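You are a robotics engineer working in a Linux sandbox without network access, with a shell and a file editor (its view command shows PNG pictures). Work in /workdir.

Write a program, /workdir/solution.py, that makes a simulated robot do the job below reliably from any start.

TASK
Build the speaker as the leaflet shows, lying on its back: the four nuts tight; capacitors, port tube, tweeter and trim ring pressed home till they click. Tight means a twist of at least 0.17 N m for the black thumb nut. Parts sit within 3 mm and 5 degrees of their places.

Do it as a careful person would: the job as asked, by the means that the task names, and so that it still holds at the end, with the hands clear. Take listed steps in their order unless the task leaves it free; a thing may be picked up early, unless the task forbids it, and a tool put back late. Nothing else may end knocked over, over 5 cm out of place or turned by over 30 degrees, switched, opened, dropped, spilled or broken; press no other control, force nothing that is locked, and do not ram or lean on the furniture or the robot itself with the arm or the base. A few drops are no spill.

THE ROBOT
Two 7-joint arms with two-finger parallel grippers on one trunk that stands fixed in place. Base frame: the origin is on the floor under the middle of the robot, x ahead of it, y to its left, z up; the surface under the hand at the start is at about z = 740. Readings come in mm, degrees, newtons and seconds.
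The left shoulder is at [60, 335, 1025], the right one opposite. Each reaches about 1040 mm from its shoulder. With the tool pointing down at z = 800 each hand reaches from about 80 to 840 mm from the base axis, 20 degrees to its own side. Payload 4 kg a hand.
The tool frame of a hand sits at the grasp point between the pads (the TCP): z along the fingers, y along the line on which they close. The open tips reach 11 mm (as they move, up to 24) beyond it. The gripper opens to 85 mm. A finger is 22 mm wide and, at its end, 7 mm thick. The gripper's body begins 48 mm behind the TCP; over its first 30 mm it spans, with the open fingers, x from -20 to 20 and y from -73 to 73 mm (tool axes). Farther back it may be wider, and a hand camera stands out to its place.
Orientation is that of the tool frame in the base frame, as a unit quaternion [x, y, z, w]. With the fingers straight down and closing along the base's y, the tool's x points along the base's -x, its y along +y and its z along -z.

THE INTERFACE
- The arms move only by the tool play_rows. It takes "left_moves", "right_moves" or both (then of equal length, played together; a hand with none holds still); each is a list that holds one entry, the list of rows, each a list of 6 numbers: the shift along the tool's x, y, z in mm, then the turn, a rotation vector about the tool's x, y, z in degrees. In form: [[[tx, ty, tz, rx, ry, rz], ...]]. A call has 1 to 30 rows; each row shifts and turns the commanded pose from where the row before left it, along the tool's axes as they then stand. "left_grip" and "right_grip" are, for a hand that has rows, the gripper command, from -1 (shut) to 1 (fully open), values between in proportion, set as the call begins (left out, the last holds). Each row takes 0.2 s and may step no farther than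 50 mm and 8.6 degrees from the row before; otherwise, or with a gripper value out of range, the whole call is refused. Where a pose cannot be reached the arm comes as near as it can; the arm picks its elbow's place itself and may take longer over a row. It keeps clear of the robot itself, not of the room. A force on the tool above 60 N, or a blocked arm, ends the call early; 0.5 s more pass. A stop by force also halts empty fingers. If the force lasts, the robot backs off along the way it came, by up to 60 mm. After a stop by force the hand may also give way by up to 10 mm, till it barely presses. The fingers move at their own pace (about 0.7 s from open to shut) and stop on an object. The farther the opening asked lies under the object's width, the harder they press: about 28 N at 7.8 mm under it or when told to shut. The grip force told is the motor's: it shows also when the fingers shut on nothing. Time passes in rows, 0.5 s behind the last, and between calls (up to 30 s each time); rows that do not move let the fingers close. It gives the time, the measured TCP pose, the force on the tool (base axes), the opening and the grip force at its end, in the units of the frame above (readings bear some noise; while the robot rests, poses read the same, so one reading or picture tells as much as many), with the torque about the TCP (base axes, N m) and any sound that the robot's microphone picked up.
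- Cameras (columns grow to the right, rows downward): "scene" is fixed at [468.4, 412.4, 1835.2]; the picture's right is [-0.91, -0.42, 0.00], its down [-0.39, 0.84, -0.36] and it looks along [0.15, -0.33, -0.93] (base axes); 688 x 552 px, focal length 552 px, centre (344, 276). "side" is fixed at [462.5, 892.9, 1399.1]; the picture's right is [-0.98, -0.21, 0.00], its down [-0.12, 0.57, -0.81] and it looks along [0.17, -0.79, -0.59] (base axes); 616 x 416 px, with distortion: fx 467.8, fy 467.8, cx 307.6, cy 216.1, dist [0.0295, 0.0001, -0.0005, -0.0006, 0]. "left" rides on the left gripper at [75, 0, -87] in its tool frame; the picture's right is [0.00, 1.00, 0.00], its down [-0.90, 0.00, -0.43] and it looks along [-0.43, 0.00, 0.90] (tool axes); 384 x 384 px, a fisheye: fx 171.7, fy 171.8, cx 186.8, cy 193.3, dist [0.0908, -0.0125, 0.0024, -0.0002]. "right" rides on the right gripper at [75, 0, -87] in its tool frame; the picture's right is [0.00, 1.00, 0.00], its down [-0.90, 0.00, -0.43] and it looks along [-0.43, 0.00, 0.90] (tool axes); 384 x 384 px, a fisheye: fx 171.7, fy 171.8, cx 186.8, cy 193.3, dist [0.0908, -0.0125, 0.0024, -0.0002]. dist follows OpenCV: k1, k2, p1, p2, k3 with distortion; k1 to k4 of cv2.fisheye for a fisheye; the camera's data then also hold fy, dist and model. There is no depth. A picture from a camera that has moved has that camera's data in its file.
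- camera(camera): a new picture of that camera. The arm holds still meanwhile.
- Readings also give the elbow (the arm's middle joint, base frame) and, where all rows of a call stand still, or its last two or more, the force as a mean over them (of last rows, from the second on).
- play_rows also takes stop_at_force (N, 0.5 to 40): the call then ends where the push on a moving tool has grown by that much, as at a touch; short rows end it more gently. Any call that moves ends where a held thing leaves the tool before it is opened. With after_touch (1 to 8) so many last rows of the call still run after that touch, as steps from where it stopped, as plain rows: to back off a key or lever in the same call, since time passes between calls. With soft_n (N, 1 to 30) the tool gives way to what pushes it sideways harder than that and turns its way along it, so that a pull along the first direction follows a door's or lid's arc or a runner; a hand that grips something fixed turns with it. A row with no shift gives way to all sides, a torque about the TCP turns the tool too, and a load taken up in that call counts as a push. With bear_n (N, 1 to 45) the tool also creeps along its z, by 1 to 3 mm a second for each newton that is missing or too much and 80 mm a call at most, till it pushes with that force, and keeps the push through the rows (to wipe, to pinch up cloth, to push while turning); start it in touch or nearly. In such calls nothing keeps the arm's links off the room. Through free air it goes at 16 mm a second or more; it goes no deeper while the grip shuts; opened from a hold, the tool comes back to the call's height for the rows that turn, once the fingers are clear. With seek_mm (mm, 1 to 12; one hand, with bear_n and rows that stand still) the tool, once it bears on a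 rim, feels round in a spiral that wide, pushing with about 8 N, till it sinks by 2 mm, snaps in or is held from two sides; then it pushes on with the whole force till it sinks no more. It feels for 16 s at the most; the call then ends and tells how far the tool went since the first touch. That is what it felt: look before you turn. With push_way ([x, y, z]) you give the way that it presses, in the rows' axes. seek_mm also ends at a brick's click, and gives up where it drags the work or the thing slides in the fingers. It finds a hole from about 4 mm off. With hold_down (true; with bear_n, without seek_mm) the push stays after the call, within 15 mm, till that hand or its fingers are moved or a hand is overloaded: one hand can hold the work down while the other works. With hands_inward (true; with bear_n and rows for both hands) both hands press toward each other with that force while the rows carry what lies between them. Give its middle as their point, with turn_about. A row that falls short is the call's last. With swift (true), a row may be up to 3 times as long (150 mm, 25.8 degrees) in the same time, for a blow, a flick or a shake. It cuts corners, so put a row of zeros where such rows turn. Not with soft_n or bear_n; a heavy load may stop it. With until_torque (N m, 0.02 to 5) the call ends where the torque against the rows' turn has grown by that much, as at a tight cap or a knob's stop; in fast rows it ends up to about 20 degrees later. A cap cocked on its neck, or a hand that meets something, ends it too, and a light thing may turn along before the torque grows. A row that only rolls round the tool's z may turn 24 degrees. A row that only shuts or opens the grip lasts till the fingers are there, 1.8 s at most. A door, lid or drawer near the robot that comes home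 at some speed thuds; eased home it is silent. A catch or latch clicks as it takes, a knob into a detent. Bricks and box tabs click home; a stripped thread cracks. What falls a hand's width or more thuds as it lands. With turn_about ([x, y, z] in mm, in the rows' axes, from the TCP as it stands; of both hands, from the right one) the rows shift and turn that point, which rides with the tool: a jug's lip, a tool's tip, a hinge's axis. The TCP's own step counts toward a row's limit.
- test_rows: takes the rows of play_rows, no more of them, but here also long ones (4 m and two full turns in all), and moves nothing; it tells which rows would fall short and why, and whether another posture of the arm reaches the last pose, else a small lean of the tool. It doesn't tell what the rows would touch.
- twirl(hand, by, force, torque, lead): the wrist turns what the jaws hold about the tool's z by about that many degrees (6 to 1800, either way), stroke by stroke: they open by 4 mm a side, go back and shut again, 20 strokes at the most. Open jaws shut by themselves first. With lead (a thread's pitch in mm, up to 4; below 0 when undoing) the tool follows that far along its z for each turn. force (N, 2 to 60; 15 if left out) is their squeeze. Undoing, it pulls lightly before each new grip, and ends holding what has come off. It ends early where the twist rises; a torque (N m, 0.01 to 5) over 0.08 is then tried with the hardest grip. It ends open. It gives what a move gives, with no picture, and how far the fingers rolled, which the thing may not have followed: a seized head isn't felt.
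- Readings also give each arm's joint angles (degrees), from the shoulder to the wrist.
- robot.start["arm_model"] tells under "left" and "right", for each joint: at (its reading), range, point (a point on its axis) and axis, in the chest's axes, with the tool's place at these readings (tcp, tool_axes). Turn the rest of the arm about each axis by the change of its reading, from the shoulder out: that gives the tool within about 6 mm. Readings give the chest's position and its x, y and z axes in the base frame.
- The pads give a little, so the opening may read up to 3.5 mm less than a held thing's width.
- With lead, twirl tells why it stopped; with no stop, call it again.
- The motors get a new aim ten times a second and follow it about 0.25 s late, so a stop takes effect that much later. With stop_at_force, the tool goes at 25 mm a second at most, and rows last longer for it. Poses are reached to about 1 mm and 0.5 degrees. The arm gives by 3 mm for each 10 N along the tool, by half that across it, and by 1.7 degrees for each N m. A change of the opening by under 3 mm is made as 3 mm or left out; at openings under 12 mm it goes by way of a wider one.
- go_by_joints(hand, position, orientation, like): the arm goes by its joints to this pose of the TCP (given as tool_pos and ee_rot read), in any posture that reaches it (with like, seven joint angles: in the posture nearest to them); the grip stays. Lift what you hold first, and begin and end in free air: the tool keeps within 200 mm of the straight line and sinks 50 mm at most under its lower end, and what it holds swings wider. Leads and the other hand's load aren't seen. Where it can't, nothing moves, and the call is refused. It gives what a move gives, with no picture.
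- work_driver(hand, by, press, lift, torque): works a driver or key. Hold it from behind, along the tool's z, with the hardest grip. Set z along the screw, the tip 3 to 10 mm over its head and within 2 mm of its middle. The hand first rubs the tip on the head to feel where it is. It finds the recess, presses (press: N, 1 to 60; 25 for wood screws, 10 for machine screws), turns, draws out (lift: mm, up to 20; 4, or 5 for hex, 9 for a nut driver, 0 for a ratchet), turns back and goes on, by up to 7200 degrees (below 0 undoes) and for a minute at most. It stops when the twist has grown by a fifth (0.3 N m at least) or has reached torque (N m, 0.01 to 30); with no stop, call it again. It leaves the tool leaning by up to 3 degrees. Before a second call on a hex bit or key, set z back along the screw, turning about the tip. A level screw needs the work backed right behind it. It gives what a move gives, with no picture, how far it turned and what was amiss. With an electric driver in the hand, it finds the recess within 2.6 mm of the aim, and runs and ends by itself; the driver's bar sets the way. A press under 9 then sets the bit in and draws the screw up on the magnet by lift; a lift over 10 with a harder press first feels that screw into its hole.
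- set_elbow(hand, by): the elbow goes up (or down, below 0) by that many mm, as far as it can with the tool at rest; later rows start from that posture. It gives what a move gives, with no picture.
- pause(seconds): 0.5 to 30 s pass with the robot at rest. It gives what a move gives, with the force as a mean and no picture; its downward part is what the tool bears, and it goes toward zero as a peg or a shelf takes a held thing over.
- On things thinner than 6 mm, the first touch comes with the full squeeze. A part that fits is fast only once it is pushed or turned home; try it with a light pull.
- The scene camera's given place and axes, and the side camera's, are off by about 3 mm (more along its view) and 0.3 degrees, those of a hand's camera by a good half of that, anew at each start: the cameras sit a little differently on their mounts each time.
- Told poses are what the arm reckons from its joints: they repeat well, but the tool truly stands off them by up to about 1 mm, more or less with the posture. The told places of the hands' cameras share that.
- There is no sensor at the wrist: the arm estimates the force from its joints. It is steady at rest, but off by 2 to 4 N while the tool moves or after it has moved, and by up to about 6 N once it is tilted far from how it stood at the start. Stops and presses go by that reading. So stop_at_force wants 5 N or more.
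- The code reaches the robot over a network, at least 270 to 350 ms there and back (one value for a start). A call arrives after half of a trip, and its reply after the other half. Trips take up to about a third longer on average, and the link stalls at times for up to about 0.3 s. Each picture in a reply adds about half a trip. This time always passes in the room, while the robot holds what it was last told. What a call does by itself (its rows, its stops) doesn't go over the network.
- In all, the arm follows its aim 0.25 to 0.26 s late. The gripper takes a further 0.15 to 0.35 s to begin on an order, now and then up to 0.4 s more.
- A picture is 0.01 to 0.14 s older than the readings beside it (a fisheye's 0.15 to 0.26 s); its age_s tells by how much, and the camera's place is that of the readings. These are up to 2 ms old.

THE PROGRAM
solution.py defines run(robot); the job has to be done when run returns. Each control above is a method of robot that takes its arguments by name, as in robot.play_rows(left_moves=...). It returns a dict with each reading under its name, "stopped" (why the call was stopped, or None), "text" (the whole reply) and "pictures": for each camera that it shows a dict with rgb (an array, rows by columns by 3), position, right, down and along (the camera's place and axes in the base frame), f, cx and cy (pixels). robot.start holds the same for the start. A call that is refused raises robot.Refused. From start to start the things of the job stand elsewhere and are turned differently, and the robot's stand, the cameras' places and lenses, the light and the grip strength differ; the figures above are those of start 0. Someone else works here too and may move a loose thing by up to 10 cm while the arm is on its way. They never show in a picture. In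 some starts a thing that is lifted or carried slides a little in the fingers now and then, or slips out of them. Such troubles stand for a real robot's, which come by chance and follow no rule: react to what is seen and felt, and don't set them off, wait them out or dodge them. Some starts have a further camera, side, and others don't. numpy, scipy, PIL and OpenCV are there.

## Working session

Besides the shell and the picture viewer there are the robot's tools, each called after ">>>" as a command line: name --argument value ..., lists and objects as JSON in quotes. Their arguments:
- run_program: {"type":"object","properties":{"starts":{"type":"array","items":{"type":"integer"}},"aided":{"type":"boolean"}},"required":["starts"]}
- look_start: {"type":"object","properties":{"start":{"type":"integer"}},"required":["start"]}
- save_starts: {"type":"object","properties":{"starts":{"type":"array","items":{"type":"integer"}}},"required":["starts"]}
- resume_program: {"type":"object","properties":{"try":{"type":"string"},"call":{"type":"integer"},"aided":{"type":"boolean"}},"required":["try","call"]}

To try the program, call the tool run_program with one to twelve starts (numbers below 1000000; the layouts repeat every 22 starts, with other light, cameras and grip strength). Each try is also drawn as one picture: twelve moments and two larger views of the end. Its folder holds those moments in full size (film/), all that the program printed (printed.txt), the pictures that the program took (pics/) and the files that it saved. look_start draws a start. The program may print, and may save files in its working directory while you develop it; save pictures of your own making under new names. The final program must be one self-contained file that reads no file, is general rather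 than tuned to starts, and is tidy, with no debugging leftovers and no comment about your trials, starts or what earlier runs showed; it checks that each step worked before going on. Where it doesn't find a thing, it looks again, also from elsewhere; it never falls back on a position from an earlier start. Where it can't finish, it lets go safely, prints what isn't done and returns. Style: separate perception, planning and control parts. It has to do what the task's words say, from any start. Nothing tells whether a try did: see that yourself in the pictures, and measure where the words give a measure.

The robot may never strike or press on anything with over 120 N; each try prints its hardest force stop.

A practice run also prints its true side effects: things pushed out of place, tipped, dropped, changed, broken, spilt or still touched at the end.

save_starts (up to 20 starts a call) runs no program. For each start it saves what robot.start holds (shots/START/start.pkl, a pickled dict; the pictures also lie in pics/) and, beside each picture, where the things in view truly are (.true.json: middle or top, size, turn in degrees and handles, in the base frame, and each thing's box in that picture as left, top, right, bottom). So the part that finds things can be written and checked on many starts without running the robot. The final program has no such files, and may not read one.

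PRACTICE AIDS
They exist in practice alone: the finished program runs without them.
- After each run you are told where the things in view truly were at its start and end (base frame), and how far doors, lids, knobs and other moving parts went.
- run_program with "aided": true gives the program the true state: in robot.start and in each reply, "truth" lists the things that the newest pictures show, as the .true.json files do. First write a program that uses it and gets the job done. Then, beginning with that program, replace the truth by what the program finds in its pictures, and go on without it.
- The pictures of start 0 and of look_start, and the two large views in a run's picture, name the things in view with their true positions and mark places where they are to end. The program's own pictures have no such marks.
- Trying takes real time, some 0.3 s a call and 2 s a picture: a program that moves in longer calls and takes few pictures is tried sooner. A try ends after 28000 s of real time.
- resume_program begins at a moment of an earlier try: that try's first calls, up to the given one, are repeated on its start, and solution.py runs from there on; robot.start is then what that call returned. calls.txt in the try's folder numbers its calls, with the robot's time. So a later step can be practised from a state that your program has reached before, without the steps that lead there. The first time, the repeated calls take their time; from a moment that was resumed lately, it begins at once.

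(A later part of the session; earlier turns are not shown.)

```bash
cd /workdir; ls; ls src dev runs; wc -l src/*; cat src/1_model.py
```

```text
dev
pics
runs
shots
solution.py
src
start0
dev:
P.pkl
ba.py
base.py
build.sh
lib.py
m1.py
m2.py
m3.py
mounts.pkl
sheet.py
t1.py
t2.py
t3.py
t4.py
t5.py
t6.py
t7.py
t8.py
util.py
v1.py
worlds.pkl

runs:
002_start1
004_start0
005_start0
006_start0
007_start0
008_start0
009_start0
010_start0
011_start1
011_start14
011_start2
011_start3
011_start4
011_start5
011_start6
011_start9

src:
1_model.py
2_perception.py
3_planning.py
4_control.py
5_job.py
debug.py
  296 src/1_model.py
  291 src/2_perception.py
  182 src/3_planning.py
  105 src/4_control.py
  332 src/5_job.py
   50 src/debug.py
 1256 total
"""Builds the kit speaker with two arms.

The file has five parts: the shapes of the kit and of the hand, perception (fitting those shapes
to the hand cameras' pictures), planning (grasps, reach and clearance), control (arm motions) and
the job itself. Lengths are in mm, angles in degrees, and poses are 4 x 4 matrices in the base frame.
"""
from dataclasses import dataclass
from functools import cached_property
from itertools import product

import cv2
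import numpy as np
from scipy import fft
from scipy.spatial.transform import Rotation

# ======================================================================================
# Shapes
# ======================================================================================

TABLE = 740.0
UP = np.array([0.0, 0.0, 1.0])
SIGNS = (-1, 1)


def shift(x=0.0, y=0.0, z=0.0):
    pose = np.eye(4)
    pose[:3, 3] = x, y, z
    return pose


def turn(x=0.0, y=0.0, z=0.0):
    pose = np.eye(4)
    pose[:3, :3] = Rotation.from_rotvec([x, y, z], degrees=True).as_matrix()
    return pose


def turn_of(pose):
    return Rotation.from_matrix(pose[:3, :3]).as_rotvec(degrees=True)


def inv(pose):
    return np.linalg.inv(pose)


def apply(pose, points):
    return np.asarray(points) @ pose[:3, :3].T + pose[:3, 3]


def twisted(pose, twist, pivot):
    """The pose after a shift (twist[:3]) and a turn (twist[3:]) about the pivot."""
    return shift(*(pivot + twist[:3])) @ turn(*twist[3:]) @ shift(*-pivot) @ pose


def length(vectors):
    return np.linalg.norm(vectors, axis=-1)


def unit(vectors):
    return vectors / (length(vectors)[..., None] + 1e-12)


def wrap(angle):
    return (angle + 180) % 360 - 180


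def azimuth(vector):
    return np.degrees(np.arctan2(vector[1], vector[0]))


def angle_between(a, b):
    return np.degrees(np.arccos(np.clip(unit(a) @ unit(b), -1, 1)))


@dataclass(frozen=True)
class Solid:
    """An upright cylinder (size: radius) or box (size: half sides), with round holes (x, y, r)."""
    paint: str
    z: tuple
    size: object
    at: tuple = (0, 0)
    holes: tuple = ()
    bore: str = None
    exact: bool = True

    @property
    def round(self):
        return np.isscalar(self.size)

    def distance(self, points):
        """Signed distance of points from the surface."""
        flat = points[..., :2] - self.at
        if self.round:
            side = length(flat) - self.size
        else:
            over = abs(flat) - self.size
            side = length(np.maximum(over, 0)) + np.minimum(over.max(-1), 0)
        for x, y, r in self.holes:
            side = np.maximum(side, r - length(points[..., :2] - (x, y)))
        cap = np.maximum(self.z[0] - points[..., 2], points[..., 2] - self.z[1])
        return np.hypot(np.maximum(side, 0), np.maximum(cap, 0)) + np.minimum(np.maximum(side, cap), 0)

    def hit(self, eye, rays):
        """Where rays from the eye meet it: distance and face (0 end, 1 bore, 2 and 3 sides)."""
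        def slab(axis, low, high):
            a, b = (low - eye[axis]) / rays[:, axis], (high - eye[axis]) / rays[:, axis]
            return np.minimum(a, b), np.maximum(a, b)

        def tube(x, y, r):
            start = eye[:2] - (x, y)
            a, b = rays[:, 0] ** 2 + rays[:, 1] ** 2, rays[:, :2] @ start
            gap = b * b - a * (start @ start - r * r)
            root = np.where(gap > 0, np.sqrt(abs(gap)), -1e9)
            return (-b - root) / a, (-b + root) / a

        rays = np.where(abs(rays) < 1e-9, 1e-9, rays)
        near, far = slab(2, *self.z)
        face = np.zeros(len(rays), int)
        if self.round:
            sides = [tube(*self.at, self.size)]
        else:
            sides = [slab(k, self.at[k] - self.size[k], self.at[k] + self.size[k]) for k in (0, 1)]
        for k, (enter, leave) in enumerate(sides):
            face[enter > near] = 2 + k
            near, far = np.maximum(near, enter), np.minimum(far, leave)
        for hole in self.holes:
            enter, leave = tube(*hole)
            within = (enter <= near) & (near <= leave)
            near, face = np.where(within, leave, near), np.where(within, 1, face)
        return np.where((near < far) & (near > 0), near, np.inf), face

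    def edges(self, eye):
        """Short pieces (middle, extent) of its rims and of its upright edges as seen from the eye."""
        def circle(x, y, r, z):
            a = np.linspace(0, 2 * np.pi, int(np.clip(2.5 * r, 16, 64)), endpoint=False)
            return np.c_[x + r * np.cos(a), y + r * np.sin(a), z + 0 * a, r * a[1] * np.c_[-np.sin(a), np.cos(a), 0 * a]]

        def line(a, b):
            a, b = np.array(a, float), np.array(b, float)
            count = int(np.clip(length(b - a) / 4, 1, 24))
            share = (np.arange(count)[:, None] + 0.5) / count
            return np.c_[a + share * (b - a), np.tile((b - a) / count, (count, 1))]

        found = [circle(*hole, z) for hole in self.holes for z in self.z]
        if self.round:
            found += [circle(*self.at, self.size, z) for z in self.z]
            away = eye[:2] - self.at
            spread = np.arccos(min(1, self.size / (length(away) + 1e-9)))
            angles = [np.arctan2(away[1], away[0]) + s * spread for s in SIGNS]
            corners = [self.at + self.size * np.array([np.cos(a), np.sin(a)]) for a in angles]
        else:
            corners = [self.at + np.multiply(s, self.size) for s in ((1, 1), (-1, 1), (-1, -1), (1, -1))]
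            found += [line((*corners[k - 1], z), (*corners[k], z)) for k in range(4) for z in self.z]
        if self.z[1] - self.z[0] > 5:
            found += [line((*c, self.z[0]), (*c, self.z[1])) for c in corners]
        return np.vstack(found)


@dataclass(frozen=True)
class Shape:
    """Solids, the paint and the level of its tell-tale outline, and how often it repeats in a turn (0: round)."""
    paint: str
    level: float
    repeats: int
    solids: tuple

    @cached_property
    def height(self):
        return max(s.z[1] for s in self.solids)

    @cached_property
    def radius(self):
        return max(length(s.at) + s.size if s.round else length(np.abs(s.at) + s.size) for s in self.solids)

    @cached_property
    def size(self):
        return np.hypot(self.radius, self.height / 2)

    def distance(self, points):
        return np.min([s.distance(points) for s in self.solids], axis=0)


def bore(r, x=0, y=0):
    return ((x, y, r),)


STUDS = ((-113, 63), (-113, -63), (113, -63), (113, 63))
DOWEL_HOLES = ((-75, 72.5), (-75, -72.5), (50, 72.5), (50, -72.5))
SOCKETS = ((8, 22), (8, -22))
POST = (-22, 0)
WOOFER_HOLE, TWEETER_HOLE, PORT_HOLE = (-55, 0), (42, 0), (96, 0)
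STAND_HEIGHT = 14
HOLDER_PLACES = tuple((x, 0, 4) for x in (-60, -20, 20, 60))

SHAPES = {
    'cabinet': Shape('brown', 74.5, 1, (
        Solid('wood', (0, 9), (115, 65), exact=False),
        *(Solid('brown', (0, 75), (130, 7.5), (0, 72.5 * s), bore='shadow',
                holes=tuple((x, y, 4.15) for x, y in DOWEL_HOLES if y * s > 0)) for s in SIGNS),
        *(Solid('brown', (0, 75), (7.5, 65), (122.5 * s, 0)) for s in SIGNS),
        *(Solid('wood', (9, 75), (7, 7), (108 * s, 58 * t), exact=False) for s in SIGNS for t in SIGNS),
        *(Solid('wood', (9, 64), (1.5, 8), (2 + 8.1 * s, 57 * t), exact=False) for s in SIGNS for t in SIGNS),
        *(Solid('metal', (75, 95), 3, at, exact=False) for at in STUDS),
        *(Solid('metal', (9, 27), 2.5, (23, 27 * s), exact=False) for s in SIGNS))),
    'baffle': Shape('grey', 11.5, 1, (
        Solid('grey', (0, 12), (130, 80), holes=(
            (*WOOFER_HOLE, 43.7), (*TWEETER_HOLE, 19.3), (*PORT_HOLE, 15.3),
            *((*at, 3.6) for at in STUDS), *((*at, 4.4) for at in DOWEL_HOLES))),)),
    'stand': Shape('wood', 13.5, 2, (Solid('wood', (0, STAND_HEIGHT), (110, 70), exact=False),)),
    'board': Shape('green', 1.2, 1, (
        Solid('green', (0, 1.7), (45, 35), holes=((-37, 27, 3.2), (-37, -27, 3.2))),
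        *(Solid('black', (1.7, 10), 10.7, at, bore(8.4, *at)) for at in SOCKETS),
        Solid('white', (1.7, 20.3), 3.8, POST),
        Solid('orange', (1.7, 19), (6.5, 10), (36, 0), exact=False))),
    'holder': Shape('brown', 13.5, 2, (Solid('brown', (0, 14), (80, 15)),)),
    'woofer': Shape('yellow', 45.5, 0, (
        Solid('black', (0, 30), 29, exact=False), Solid('black', (30, 44), 42, holes=bore(37), exact=False),
        Solid('yellow', (30, 46), 37, exact=False), Solid('black', (44.3, 48.8), 52.3, holes=bore(36)),
        Solid('metal', (41, 67), 11, exact=False))),
    'ring': Shape('black', 9, 0, (
        Solid('black', (0, 10.7), 60.1, holes=bore(53)), Solid('black', (3.7, 9.3), 54, holes=bore(45.7)),
        Solid('black', (9.3, 12), 56, holes=bore(50), exact=False))),
    'tweeter': Shape('black', 31, 0, (
        Solid('table', (0, 23), 18.7, exact=False), Solid('black', (23, 31.6), 25.8),
        Solid('yellow', (31.6, 32.8), 16), Solid('black', (32.8, 39), 11, exact=False))),
    'port': Shape('black', 54, 0, (
        Solid('black', (0, 55), 13, exact=False), Solid('black', (1, 44.6), 14.4),
        Solid('black', (44.6, 54.4), 19.8))),
    'pad': Shape('foam', 23, 2, (
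        Solid('foam', (0, 25), (35, 15), exact=False), Solid('foam', (1, 24), (37.3, 16.7)))),
    'coil': Shape('black', 15.5, 0, (
        Solid('black', (0, 1), 16, holes=bore(4.9)), Solid('copper', (1, 15), 15, holes=bore(5), exact=False),
        Solid('black', (15, 16), 15.9, holes=bore(4.9)))),
    'nut': Shape('black', 13, 0, (
        Solid('black', (0, 1.5), 10.5, exact=False), Solid('black', (1.5, 13.6), 12.1, holes=bore(3), bore='shadow'))),
    'capacitor': Shape('yellow', 16, 0, (
        Solid('yellow', (0, 2.5), 7, exact=False), Solid('yellow', (2.5, 23.9), 8), Solid('metal', (23.9, 24), 6))),
    'brace': Shape('wood', 29, 2, (Solid('wood', (0, 29.7), (6, 64)),)),
    'dowel': Shape('wood', 29, 0, (Solid('wood', (0, 30), 3, exact=False), Solid('wood', (0.8, 29.2), 3.9))),
}


class Thing:
    """A shape at a pose; the pose's origin is the middle of its underside."""

    def __init__(self, kind, pose):
        self.kind, self.shape = kind, SHAPES[kind]
        self.host, self.local = None, pose

    @property
    def pose(self):
        return self.local if self.host is None else self.host.pose @ self.local

    @pose.setter
    def pose(self, pose):
        self.local = pose if self.host is None else inv(self.host.pose) @ pose

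    @property
    def middle(self):
        return apply(self.pose, [0, 0, self.shape.height / 2])

    def ride_on(self, host):
        """From now on it moves with the host: another thing, an arm, or None for the table."""
        pose = self.pose
        self.host = host
        self.pose = pose

    def distance(self, points):
        return self.shape.distance(apply(inv(self.pose), points))


def fingertip(opening):
    """How far the fingertips reach beyond the TCP."""
    return np.sqrt(57.15 ** 2 - (opening / 2 - 5.7) ** 2) - 32.9


def hand_blocks(opening):
    """The links of the gripper and its palm, each as a cloud of points in the tool frame."""
    def block(a, b, thick, wide):
        a, b = np.array(a, float), np.array(b, float)
        across = unit(b - a)[::-1] * (thick, -thick)
        steps = np.linspace(0, 1, int(length(b - a) / 6) + 2)
        return np.array([(x, *(a + t * (b - a) + s * across))
                         for x in np.linspace(-wide, wide, 5) for t in steps for s in SIGNS])

    pad, tip = opening / 2, fingertip(opening)
    swing = np.arcsin(36.8 / 57.15) - np.arcsin((pad - 5.7) / 57.15) - 0.12
    knee = (30.6 + 31.7 * np.cos(swing), -84.4 + 31.7 * np.sin(swing))
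    finger = [block((pad + 3.5, tip), (pad + 3.5, tip - 38), 3.5, 11),
              block((pad + 6, tip - 14), (pad + 11, tip - 42), 5.5, 8),
              block((pad + 1, tip - 44), (pad + 29, tip - 53), 6, 13.5),
              block((12.7, -78), (pad + 9, tip - 42), 7.5, 19.5),
              block(knee, (pad + 25, tip - 51), 6, 13.5)]
    palm = [block((y, z), (y, -150), 13, wide) for y in (-25, 0, 25) for z, wide in ((-47, 18), (-68, 37))]
    return finger + [points * (1, -1, 1) for points in finger] + palm
```

```bash
cd /workdir; cat src/2_perception.py
```

```text
# ======================================================================================
# Perception
# ======================================================================================

PAINTS = {'table': (190, 158, 110), 'wood': (190, 153, 104), 'brown': (128, 94, 74), 'grey': (168, 168, 159),
          'green': (44, 100, 61), 'black': (57, 54, 50), 'foam': (100, 99, 97), 'yellow': (175, 138, 42),
          'orange': (205, 115, 52), 'copper': (140, 80, 48), 'white': (235, 230, 206), 'metal': (185, 180, 160),
          'shadow': (35, 30, 28)}
SIDE_TONE = np.array([-0.55, 0.15, 0.3])
LOOK_ALIKES = (('black', 'foam', 'shadow'), ('wood', 'table'))
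PAINT_INDEX = {name: k for k, name in enumerate(PAINTS)}
OPPONENTS = np.array([[1 / 3, 1 / 3, 1 / 3], [2, -2, 0], [0.9, 0.9, -1.8]], np.float32)
DARK_LEVEL = 15
FAINT_STEP = 0.14
WORK_AREA = ((480, 990), (-560, 620))


def tone(rgb):
    """Log brightness, redness and yellowness; light and colour cast only add a constant to them."""
    return np.log(np.asarray(rgb, np.float32) + DARK_LEVEL) @ OPPONENTS.T


TONES = tone(list(PAINTS.values()))


def sample(image, pixels, how=cv2.INTER_LINEAR):
    pixels = np.asarray(pixels, np.float32)
    if pixels.ndim == 2:
        return sample(image, pixels[None], how)[0]
    return cv2.remap(image, pixels[..., 0], pixels[..., 1], how)


class View:
    """A picture from a hand's fisheye camera."""

    def __init__(self, picture, tool, opening, mount):
        self.rgb = np.asarray(picture['rgb'], np.float32)
        self.focal = np.array([picture['f'], picture['fy']])
        self.centre = np.array([picture['cx'], picture['cy']])
        self.bend = np.r_[picture['dist'][::-1], 1]
        self.told = np.eye(4)
        self.told[:3] = np.transpose([picture[key] for key in ('right', 'down', 'along', 'position')])
        self.tool, self.opening = tool, opening
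        self.tones = tone(cv2.GaussianBlur(self.rgb, (0, 0), 0.7))
        self.steps = [cv2.Sobel(self.tones, -1, *order, scale=0.4) for order in ((1, 0), (0, 1))]
        self.odds = None
        self.set_mount(mount)

    def set_mount(self, mount):
        """Takes the camera's offset from its told place, and masks out the hand and the lens's rim."""
        self.pose = self.told @ mount
        self.eye = self.pose[:3, 3]
        free = np.zeros(self.rgb.shape[:2], np.uint8)
        cv2.circle(free, tuple(int(c) for c in self.centre), int(1.2 * self.focal[0]), 1, -1)
        for points in hand_blocks(self.opening):
            cv2.fillConvexPoly(free, cv2.convexHull(self.project(apply(self.tool, points)).round().astype(np.int32)), 0)
        self.free = cv2.erode(free, np.ones((5, 5)), borderValue=0).astype(np.float32)

    def project(self, points):
        local = (points - self.eye) @ self.pose[:3, :3]
        radius = np.hypot(local[..., 0], local[..., 1]) + 1e-9
        angle = np.minimum(np.arctan2(radius, local[..., 2]), 1.8)
        return local[..., :2] * (angle * np.polyval(self.bend, angle ** 2) / radius)[..., None] * self.focal + self.centre

    def likeness(self, paint):
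        """For each pixel, how much it looks like the paint, judged against the table's own colour."""
        if self.odds is None:
            pixels = self.project(table_grid(WORK_AREA, 12, TABLE))
            seen = sample(self.tones, pixels)[sample(self.free, pixels) > 0.9]
            table = np.median(seen, axis=0)
            for _ in range(3):
                table = np.average(seen, axis=0, weights=np.exp(-20 * length(seen - table) ** 2) + 1e-9)
            off = (self.tones - table + TONES[0])[:, :, None] - TONES
            self.odds = sum(weight * (1 + length((off - shade * SIDE_TONE) / (0.6, 0.35, 0.4)) ** 2) ** -4
                            for shade, weight in ((0, 1), (1, 0.5)))
        alike = next((group for group in LOOK_ALIKES if paint in group), (paint,))
        return (self.odds[..., [PAINT_INDEX[p] for p in alike]].sum(-1) / self.odds.sum(-1)).astype(np.float32)


def table_grid(area, step, z):
    x, y = np.meshgrid(np.arange(*area[0], step), np.arange(*area[1], step), indexing='ij')
    return np.stack([x, y, np.full(x.shape, z)], -1)


def cast(things, eye, rays):
    """What each ray meets first: its distance and the tone that it should have there."""
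    depth = (TABLE - eye[2]) / np.minimum(rays[:, 2], -1e-3)
    tones = np.tile(TONES[0], (len(rays), 1))
    for thing in things:
        to_middle = thing.middle - eye
        near = np.flatnonzero(to_middle @ to_middle - (rays @ to_middle) ** 2 < thing.shape.size ** 2 + 1)
        if not len(near):
            continue
        back = inv(thing.pose)
        local_eye, local_rays, up = apply(back, eye), rays[near] @ back[:3, :3].T, abs(back[:3, 2])
        for solid in thing.shape.solids:
            distance, face = solid.hit(local_eye, local_rays)
            first = distance < depth[near]
            shade = 1 - np.array([up[2], 0, *([length(up[:2])] * 2 if solid.round else up[:2])])
            paints = [PAINT_INDEX[p] for p in (solid.paint, solid.bore or solid.paint, solid.paint, solid.paint)]
            depth[near[first]] = distance[first]
            tones[near[first]] = (TONES[paints] + np.outer(shade, SIDE_TONE) * (solid.paint != 'black'))[face[first]]
    return depth, tones


class Outline:
    """The edges of a thing that a view should show, with the change of tone expected across each."""
    PROBES = np.arange(-1.75, 1.8, 0.5)

    def __init__(self, thing, view, scene):
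        pose, eye, self.view = thing.pose, view.eye, view
        scene = [thing] + [t for t in scene if t is not thing]
        edges = np.vstack([s.edges(apply(inv(pose), eye)) for s in thing.shape.solids if s.exact])
        points, along = apply(pose, edges[:, :3]), edges[:, 3:] @ pose[:3, :3].T
        shown = cast(scene, eye, unit(points - eye))[0] > length(points - eye) - 0.3
        shown &= sample(view.free, view.project(points)) > 0.9
        points, along = points[shown], along[shown]
        pixels, reach = view.project(points), length(points - eye)
        across = unit(np.cross(points - eye, along))
        extents = (view.project(points + 0.01 * along) - pixels) / 0.01
        normals = unit(extents)[:, ::-1] * (1, -1)
        gain = ((view.project(points + 0.05 * across) - pixels) * normals).sum(1, keepdims=True) / 0.05
        normals, gain = normals * np.sign(gain), abs(gain) + 1e-6
        probes = points + self.PROBES[:, None, None] * across / gain
        depth, tones = cast(scene, eye, unit(probes - eye).reshape(-1, 3))
        steps = np.diff(tones.reshape(probes.shape), axis=0)
        places = self.PROBES[1:, None] - 0.25
        blend = np.exp(-0.5 * (places / 1.3) ** 2)
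        contrast = (steps * blend[..., None]).sum(0)
        shares = np.maximum((steps * unit(contrast)).sum(-1), 0) * blend
        keep = (shares[len(shares) // 2] > np.maximum(0.05, 0.35 * shares.sum(0)))
        keep &= depth.reshape(probes.shape[:2])[2:-2].min(0) > 0.9 * reach
        pull = (shares * places).sum(0) / (shares.sum(0) + 1e-9)
        self.points, self.pixels = points[keep], (pixels + pull[:, None] * normals)[keep]
        self.normals, self.gain, self.contrast = normals[keep], (across * gain)[keep], unit(contrast)[keep]
        self.weights = np.minimum(length(extents) / 2, 1)[keep]
        self.doubt = np.interp(length(contrast), [0.2, 0.7, 1.1], [0.9, 0.4, 0.2])[keep]

    def __len__(self):
        return len(self.points)

    def strength(self, steps):
        """How much of the changes of tone (..., edge, 3) is of the expected sort."""
        return np.maximum((steps * self.contrast).sum(-1), self.doubt * length(steps))

    def support(self, pixels):
        """How well the picture bears out each edge (0 to 1) if it lies at these pixels."""
        right, down = (sample(step, pixels) for step in self.view.steps)
        steps = right * self.normals[:, :1] + down * self.normals[:, 1:]
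        return self.strength(steps) ** 2 / ((right ** 2 + down ** 2).sum(-1) + FAINT_STEP ** 2)

    def offsets(self, span):
        """For each edge, how many pixels along its normal the picture has it, and a weight for that."""
        along = np.arange(-span - 1.5, span + 1.51, 0.25)
        lines = sample(self.view.rgb, self.pixels + along[:, None, None] * self.normals, cv2.INTER_CUBIC)
        lines = cv2.sepFilter2D(lines, -1, np.ones(1), cv2.getGaussianKernel(13, 2.2))
        steps = 6 * (lines[2:] - lines[:-2]) / (lines.mean(0) + DARK_LEVEL) @ OPPONENTS.T
        strength, along = self.strength(steps), along[2:-2]
        before, here, after = strength[:-2], strength[1:-1], strength[2:]
        merit = ((here >= before) & (here > after)) * np.sqrt(here) * np.exp(-0.7 * (along[:, None] / span) ** 2)
        best = merit.argmax(0), np.arange(len(self))
        a, b, c = before[best], here[best], after[best]
        between = np.clip(0.5 * (a - c) / (a - 2 * b + c - 1e-9), -1, 1)
        clear = (merit[best] > 0) * b ** 2 / (b ** 2 + (2 * FAINT_STEP) ** 2)
        return along[best[0]] + 0.25 * between, self.weights * clear

    def slopes(self, pivot):
        """Pixels that each edge moves along its normal per unit of a twist about the pivot."""
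        return np.c_[self.gain, np.radians(np.cross(self.points - pivot, self.gain))]


def outlines(thing, views, scene):
    return [o for o in (Outline(thing, view, scene) for view in views) if len(o) >= 4]


def match(thing, views, scene):
    """How well the pictures show the thing at its pose, from 0 to 1."""
    seen = outlines(thing, views, scene)
    return sum(o.support(o.pixels) @ o.weights for o in seen) / (sum(o.weights.sum() for o in seen) + 1)


def sweep(thing, views, scene, twists, pivot):
    """Moves the thing by that one of the twists which the pictures bear out best."""
    turns = Rotation.from_rotvec(twists[:, 3:], degrees=True).as_matrix()
    total = -1e-3 * length(twists)
    for outline in outlines(thing, views, scene):
        moved = (outline.points - pivot) @ turns.transpose(0, 2, 1) + pivot + twists[:, None, :3]
        pixels = outline.view.project(moved)
        total += (outline.support(pixels) * sample(outline.view.free, pixels)) @ outline.weights
    thing.pose = twisted(thing.pose, twists[total.argmax()], pivot)


def robust_step(slopes, offsets, weights, so_far, span):
    """A least-squares step that ignores stray edges; each unknown has a prior of unit spread."""
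    step = np.zeros(len(so_far))
    for scale in np.geomspace(span, max(0.3, span / 6), 8):
        trust = 10 * weights / (1 + ((offsets - slopes @ step) / scale) ** 2) ** 2
        step = np.linalg.solve((slopes.T * trust) @ slopes + np.eye(len(step)), slopes.T @ (trust * offsets) - so_far)
    return step


def refine(thing, views, scene, freedom, pivot=None, spans=(2.5, 1.5, 1.2)):
    """Fits the pose to the pictures. The rows of freedom are the twists by which it may well be off."""
    pivot = thing.middle if pivot is None else pivot
    start, amounts = thing.pose, np.zeros(len(freedom))
    for span in spans:
        seen = outlines(thing, views, scene)
        if not seen:
            break
        slopes = np.vstack([o.slopes(pivot) for o in seen]) @ freedom.T
        offsets, weights = np.hstack([o.offsets(span) for o in seen])
        amounts += robust_step(slopes, offsets, weights, amounts, span)
        thing.pose = twisted(start, amounts @ freedom, pivot)
    return match(thing, views, scene)


def leeway(flat, rise=0.0, tilt=0.0, spin=0.0):
    return np.diag([flat, flat, rise, tilt, tilt, spin])


def looks_round(thing):
    return thing.shape.repeats == 0 and abs(thing.pose[2, 2]) > 0.98


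def track(thing, views, scene, within, rise=0.0, tilt=0.0):
    """Finds a thing that lies within so many mm of its pose; gives the match."""
    steps = np.linspace(-within, within, 2 * int(min(within, 8)) + 1)
    swing = 0 if looks_round(thing) else np.degrees(within / max(thing.shape.radius, 30))
    spins = np.linspace(-swing, swing, 7 if swing else 1)
    sweep(thing, views, scene, np.array([(x, y, 0, 0, 0, a) for x, y, a in product(steps, steps, spins)]), thing.middle)
    return refine(thing, views, scene, leeway(3, rise, tilt, swing))


def calibrate_mount(cabinet, views, scene):
    """The offset of a camera from its told place, from pictures of the cabinet at several rolls of the hand."""
    spread, freedom = np.array([2, 2, 2.5, 0.2, 0.2, 0.2]), leeway(5, spin=3)
    start, pivot, amounts = cabinet.pose, cabinet.middle, np.zeros(12)
    for span in (9, 7, 5, 3, 2, 1.5, 1.2):
        seen = outlines(cabinet, views, scene)
        of_mount = np.vstack([-o.slopes(o.view.eye) @ np.kron(np.eye(2), o.view.pose[:3, :3]) for o in seen])
        slopes = np.c_[of_mount * spread, np.vstack([o.slopes(pivot) for o in seen]) @ freedom.T]
        amounts += robust_step(slopes, *np.hstack([o.offsets(span) for o in seen]), amounts, span)
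        cabinet.pose = twisted(start, amounts[6:] @ freedom, pivot)
        mount = twisted(np.eye(4), amounts[:6] * spread, np.zeros(3))
        for view in views:
            view.set_mount(mount)
    return mount


def grain(image, floor):
    """Edges as complex numbers: twice their direction as the angle, their clearness as the size."""
    x, y = (cv2.Sobel(image, -1, *order, scale=0.4).reshape(*image.shape[:2], -1) for order in ((0, 1), (1, 0)))
    return ((x + 1j * y) ** 2).sum(-1) / ((x * x + y * y).sum(-1) + floor ** 2)


def propose(kind, rest, level, views, area, count):
    """Likely poses of a shape that rests in a given way, from its outline at one level over the whole area."""
    shape = SHAPES[kind]
    size = shape.size
    step = float(np.clip(size / 25, 1.5, 4))
    grid = table_grid(area, step, level)
    colour, edges, cover = 0, 0, 0.3
    for view in views:
        pixels = view.project(grid)
        free = cv2.erode(sample(view.free, pixels), np.ones((3, 3))) * unit(view.eye - grid)[..., 2] ** 2
        likeness = sample(view.likeness(shape.paint), pixels)
        colour = colour + free * likeness
        plain = cv2.erode(likeness, np.ones((3, 3))) if shape.paint == 'wood' else 1
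        edges = edges + free * plain * grain(sample(view.tones, pixels), FAINT_STEP)
        cover = cover + free
    half = int(size / step) + 5
    padded = [fft.next_fast_len(n + 2 * half) for n in grid.shape[:2]]
    colour, edges = (fft.fft2((a / cover).astype(np.complex64), padded) for a in (colour, edges))
    patch = table_grid([(-half * step, (half + 0.5) * step)] * 2, step, level)
    upright = abs(rest[2, 2]) > 0.9
    sweep_to = 1 if upright and not shape.repeats else 360 / max(shape.repeats, 1)
    best, spin = np.full(grid.shape[:2], -1.0, np.float32), np.zeros(grid.shape[:2])
    for angle in np.arange(0, sweep_to, np.degrees(2 * step / size)):
        local = apply(inv(turn(z=angle) @ rest), patch)
        inside = np.any([s.distance(local) < 0 for s in shape.solids if s.paint == shape.paint], 0).astype(np.float32)
        around = cv2.dilate(inside, np.ones((7, 7))) - inside
        rim = grain(cv2.GaussianBlur(inside, (0, 0), 0.6), 2.0)
        answer = edges * fft.fft2((rim / abs(rim).sum()).astype(np.complex64), padded).conj()
        answer += colour * fft.fft2(inside / inside.sum() - (shape.paint != 'wood') * around / around.sum(), padded).conj()
        score = np.roll(fft.ifft2(answer).real, (half, half), (0, 1))[:len(best), :best.shape[1]]
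        spin[score > best], best = angle, np.maximum(best, score)
    peaks = np.argwhere(best >= cv2.dilate(best, np.ones((7, 7))))
    peaks = peaks[np.argsort(-best[tuple(peaks.T)])[:count]]
    return [(best[i, j], shift(*grid[i, j, :2]) @ turn(z=spin[i, j]) @ rest) for i, j in peaks]
```

```bash
cd /workdir; cat src/3_planning.py src/4_control.py
```

```text
# ======================================================================================
# Planning
# ======================================================================================

@dataclass(frozen=True)
class Hold:
    """How a part is handled.

    point: where the fingertips reach, in its frame; headings: ways the hand may face there (None: any);
    width, gape, release: openings on it, before taking it and after letting go; leans: in order of liking;
    entry: its height over its seat where it first meets the work; drop: that at which it is let go.
    """
    point: tuple
    headings: tuple
    width: float
    gape: float
    release: float
    leans: tuple
    entry: float
    drop: float = 0.0


LEANS = (10, 18, 26, 34, 42)
HOLDS = {
    'board': Hold((*POST, 3.5), (180, 150, 210), 8, 26, 18, (0, 10, 20, 30), 14),
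    'capacitor': Hold((0, 0, 10), None, 16, 32, 24, (0, 8, 16, 24, 32, 40), 8.3),
    'coil': Hold((0, 0, 2.5), None, 31.5, 46, 37, (0, 8, 16, 24, 32), 19),
    'pad': Hold((0, 0, 10), (0, 180), 21, 48, 36, (15, 5, 25, 35), 8, 1),
    'brace': Hold((0, 0, 4), (90, 270), 12, 28, 22, (10, 0, 20, 30), 24),
    'dowel': Hold((0, 0, 12), None, 8, 22, 16, (10, 18, 26, 34), 20, 9.5),
    'baffle': Hold((5.7, 0, 1.2), (90, 270), 37, 50, 48, (0, 10, 20), 20),
    'nut': Hold((0, 0, 2.5), None, 23.2, 36, 32, (0, 10, 20, 30), 8),
    'tweeter': Hold((0, 0, 15), None, 51.4, 68, 60, LEANS, 23, 9.5),
    'port': Hold((0, 0, 33), None, 39, 56, 48, LEANS, 45, 13.5),
    'woofer': Hold((0, 0, 43), None, 22, 40, 34, LEANS, 44.5),
    'ring': Hold((0, -52.8, 1.5), None, 15, 32, 22, (0, 6, 12, 18, 26, 34, 42), 4.5, 3),
}
CAMERA_HOUSING = np.array(list(product(np.linspace(40, 100, 5), np.linspace(-35, 35, 6), (-76, -100, -125))))


def pointing(heading, lean=0.0):
    """The tool pointing down, its camera toward the heading and its fingers leaning that way."""
    return turn(z=heading) @ turn(x=180) @ turn(y=lean)


def heading_of(tool):
    return azimuth(tool[:3, 1]) + 90


def hand_points(opening):
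    return np.vstack(hand_blocks(opening) + [CAMERA_HOUSING])


def shape_points(shape):
    return np.vstack([solid.edges(np.array([1e3, 0, 0]))[:, :3] for solid in shape.solids])


def clearance(points, things):
    """The least distance of the points from the table and the things, up to 20 mm."""
    least = min(20.0, 4 * (points[:, 2].min() - TABLE))
    for thing in things:
        near = points[length(points - thing.middle) < thing.shape.size + least]
        if len(near):
            least = min(least, thing.distance(near).min())
    return least


class Relief:
    """How high things stand over each spot of the table, widened by a margin."""
    STEP = 4
    AREA = ((380, 1080), (-700, 760))

    def __init__(self, things, margin):
        grid = table_grid(self.AREA, self.STEP, TABLE)
        eye = np.array([700, 0, 1e5])
        rays = unit(grid - eye).reshape(-1, 3)
        tops = (eye[2] + cast(things, eye, rays)[0] * rays[:, 2]).reshape(grid.shape[:2])
        width = 2 * int(np.ceil(margin / self.STEP)) + 1
        self.tops = cv2.dilate(tops, cv2.getStructuringElement(cv2.MORPH_ELLIPSE, (width, width)))

    def under(self, points):
        cells = ((points[..., :2] - [a[0] for a in self.AREA]) / self.STEP).round().astype(int)
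        cells = np.clip(cells, 0, np.array(self.tops.shape) - 1)
        return self.tops[cells[..., 0], cells[..., 1]]


class Reach:
    """What one arm can reach."""

    def __init__(self, start, side):
        model = start['arm_model'][side]
        joints = np.array(model['point'])
        self.shoulder = start['chest position'] + joints[1] @ np.array(start['chest axes'])
        self.span = length(joints[3] - joints[1]) + length(joints[5] - joints[3])
        self.hand = length(model['tcp'] - joints[5])
        self.roll_sign = np.sign(np.dot(model['axis'][6], model['tool_axes'][2]))
        self.roll_limit = model['range'][6][1]

    def to_wrist(self, tool):
        return apply(tool, [0, 0, -self.hand]) - self.shoulder

    def spare(self, tool):
        return self.span - length(self.to_wrist(tool))

    def roll(self, tool):
        """The heading of the hand from the line of the arm; the wrist cannot roll through 180."""
        return wrap(heading_of(tool) - azimuth(self.to_wrist(tool)))

    def allows(self, tool, lift=0.0):
        return abs(self.roll(tool)) < 152 and self.spare(tool) > 8 and self.spare(shift(z=lift) @ tool) > 4

    def between(self, start, end, shares):
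        """Poses on the straight way between two, with the wrist rolling the way that it can."""
        ends = []
        for tool in (start, end):
            heading = azimuth(self.to_wrist(tool)) + self.roll(tool)
            ends.append(np.r_[tool[:3, 3], heading, turn_of(inv(pointing(heading)) @ tool)])
        blends = ends[0] + np.outer(shares, ends[1] - ends[0])
        return [shift(*b[:3]) @ pointing(b[3]) @ turn(*b[4:]) for b in blends]


def effort(poses, pace):
    """For each pose of a path, how many rows it takes to get there."""
    steps = [inv(a) @ b for a, b in zip(poses, poses[1:])]
    return np.cumsum([0] + [max(length(s[:3, 3]) / pace, length(turn_of(s)) / 8, 1e-6) for s in steps])


def straight_path(reach, start, end, pace):
    count = int(np.ceil(effort(reach.between(start, end, np.linspace(0, 1, 9)), pace)[-1]))
    return reach.between(start, end, np.arange(1, count + 1) / count)


def clear_path(reach, start, end, body, relief, headroom, floor, pace):
    """A path up, across and down on which the body (points in the tool frame) stays over the relief."""
    shares = np.linspace(0, 1, 61)
    poses = reach.between(start, end, shares)
    need = []
    for pose in poses:
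        points = apply(pose, body)
        need.append(pose[2, 3] + (np.maximum(relief.under(points) + headroom, floor) - points[:, 2]).max())
    run = length((end - start)[:2, 3]) + length(turn_of(inv(start) @ end))
    need = np.maximum(need, min(start[2, 3], end[2, 3]))
    need = np.minimum(np.maximum.accumulate(np.maximum(need, start[2, 3])),
                      np.maximum.accumulate(np.maximum(need, end[2, 3])[::-1])[::-1])
    need[0], need[-1] = max(need[0], start[2, 3]), max(need[-1], end[2, 3])
    heights = (need - np.maximum(run * abs(shares[:, None] - shares) - 10, 0)).max(1)

    def lifted(at):
        return [shift(z=z - p[2, 3]) @ p for p, z in zip(reach.between(start, end, at), np.interp(at, shares, heights))]

    rows = effort(lifted(shares), pace)
    across = lifted(np.interp(np.linspace(0, rows[-1], int(np.ceil(rows[-1])) + 1), rows, shares))
    up = straight_path(reach, start, across[0], 0.7 * pace) if across[0][2, 3] > start[2, 3] + 0.01 else []
    down = straight_path(reach, across[-1], end, 0.7 * pace) if across[-1][2, 3] > end[2, 3] + 0.01 else []
    return up + across[1:] + across[-1:] * bool(down) + down


def grasps(part):
    """Ways to hold an upright part: the tool's pose in its frame, and how little that way is liked."""
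    hold = HOLDS[part.kind]
    for (rank, lean), heading in product(enumerate(hold.leans), hold.headings or range(0, 360, 15)):
        corner = shift(z=11 * np.sin(np.radians(lean)))
        at = shift(*hold.point) @ turn(z=heading) if hold.headings else turn(z=heading) @ shift(*hold.point)
        yield corner @ at @ pointing(0, lean) @ shift(z=-fingertip(hold.width)), rank


def awkwardness(reach, tool, openings, things, lift, roll=0.0):
    """A cost for having the hand at a pose; infinite where it cannot be."""
    if not reach.allows(tool, lift):
        return np.inf
    room = clearance(apply(tool, np.vstack([hand_points(w) for w in openings])), things)
    if room < 0:
        return np.inf
    return 12 / (room + 1.5) + abs(reach.roll(tool) - roll) / 90 + max(0, 25 - reach.spare(tool)) / 12


def seatings(part, seat):
    """The poses in which a part fits its seat."""
    count = part.shape.repeats or 24
    return [seat @ turn(z=360 * k / count) for k in range(count)]


# ======================================================================================
# Control
# ======================================================================================

STILL = [0.0] * 6
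TOUCH_FORCE = 5
GIVE = 0.85  # mm by which the commanded pose sinks below the tool for each newton that it bears on


class Setback(Exception):
    """A step did not go as planned; it may be tried again."""


class Arm:
    """One arm with its gripper and camera. pose is where the tool is, aim where it was told to be."""

    def __init__(self, robot, side):
        self.robot, self.side = robot, side
        self.reach = Reach(robot.start, side)
        self.outward = np.sign(self.reach.shoulder[1])
        self.mount, self.load = np.eye(4), None
        self.read(robot.start)
        self.aim = self.pose

    def read(self, reply):
        self.pose = shift(*reply[self.side + '_tool_pos'])
        self.pose[:3, :3] = Rotation.from_quat(reply[self.side + '_ee_rot']).as_matrix()
        self.force = np.array(reply[self.side + '_force'])
        self.opening = reply[self.side + '_opening']
        self.wrist = self.reach.roll_sign * reply[self.side + '_joint angles'][6]
        self.stopped = reply.get('stopped') or ''
        self.heard = str(reply.get('heard') or '')

    def play(self, rows, opening=None, **options):
        if opening is not None:
            options[self.side + '_grip'] = float(opening / 42.5 - 1)
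        for k in range(0, len(rows), 30):
            options[self.side + '_moves'] = [np.array(rows[k:k + 30], float).tolist()]
            self.read(self.robot.play_rows(**options))
            if self.stopped:
                self.aim = self.pose
                break
        if self.load and ('left the tool' in self.stopped or self.opening < 3):
            raise Setback(f'the {self.load.kind} left the fingers')

    def follow(self, poses, settle=0, **options):
        steps = [inv(a) @ b for a, b in zip([self.aim] + poses, poses)]
        self.aim = poses[-1]
        self.play([np.r_[s[:3, 3], turn_of(s)] for s in steps] + [STILL] * settle, **options)

    def miss(self, goal):
        return length((self.pose - goal)[:3, 3]) + 2 * length(turn_of(inv(goal) @ self.pose))

    def go_along(self, poses, opening=None):
        """Moves through free air and checks that the tool got there."""
        self.follow(poses, settle=2, opening=opening)
        if self.stopped:
            raise Setback(f'the {self.side} arm was stopped on its way')
        if 3 < self.miss(poses[-1]) < 40:
            self.aim = self.pose
            self.follow(straight_path(self.reach, self.aim, poses[-1], 20), settle=2)
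        if self.miss(poses[-1]) > 6:
            self.aim = self.pose
            raise Setback(f'the {self.side} arm fell short')
        self.aim = self.reach.between(self.aim, self.pose, [0.6])[0]

    def go(self, goal, pace=30, opening=None):
        self.go_along(straight_path(self.reach, self.aim, goal, pace), opening)

    def feel_down(self, goal, pace=3, force=TOUCH_FORCE):
        """Lines up over the goal and goes down to it; True if it touched something first."""
        over = shift(z=max(self.aim[2, 3] - goal[2, 3] - 1, 0)) @ goal
        path = straight_path(self.reach, self.aim, over, pace) + straight_path(self.reach, over, goal, pace)
        self.follow(path, stop_at_force=force)
        return bool(self.stopped)

    def rise(self, height):
        """Straight up, by as much of the height as the arm can reach."""
        while height > 10 and self.reach.spare(shift(z=height) @ self.pose) < 2:
            height -= 5
        self.follow(straight_path(self.reach, self.aim, shift(z=height) @ self.pose, 48), settle=2)
        self.aim = self.pose

    def grip(self, opening):
        self.play([STILL], opening)

    def bear(self, force, rows=10, **options):
        """Presses straight down; True if something clicked."""
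        self.play([STILL] * rows, bear_n=force, push_way=(-self.aim[2, :3]).tolist(), **options)
        if not self.stopped:
            self.aim = shift(z=-GIVE * max(self.force[2], 0)) @ self.pose
        return 'snap' in self.heard or 'click' in self.heard

    def seek(self, force, width):
        """Feels round for the hole that the held part stands on the rim of, and presses it in."""
        return self.bear(force, rows=2, seek_mm=width)

    def twirl(self, **options):
        self.read(self.robot.twirl(hand=self.side, **options))
        self.aim = self.pose

    def look(self):
        return View(self.robot.camera(camera=self.side)['pictures'][self.side], self.pose, self.opening, self.mount)
```

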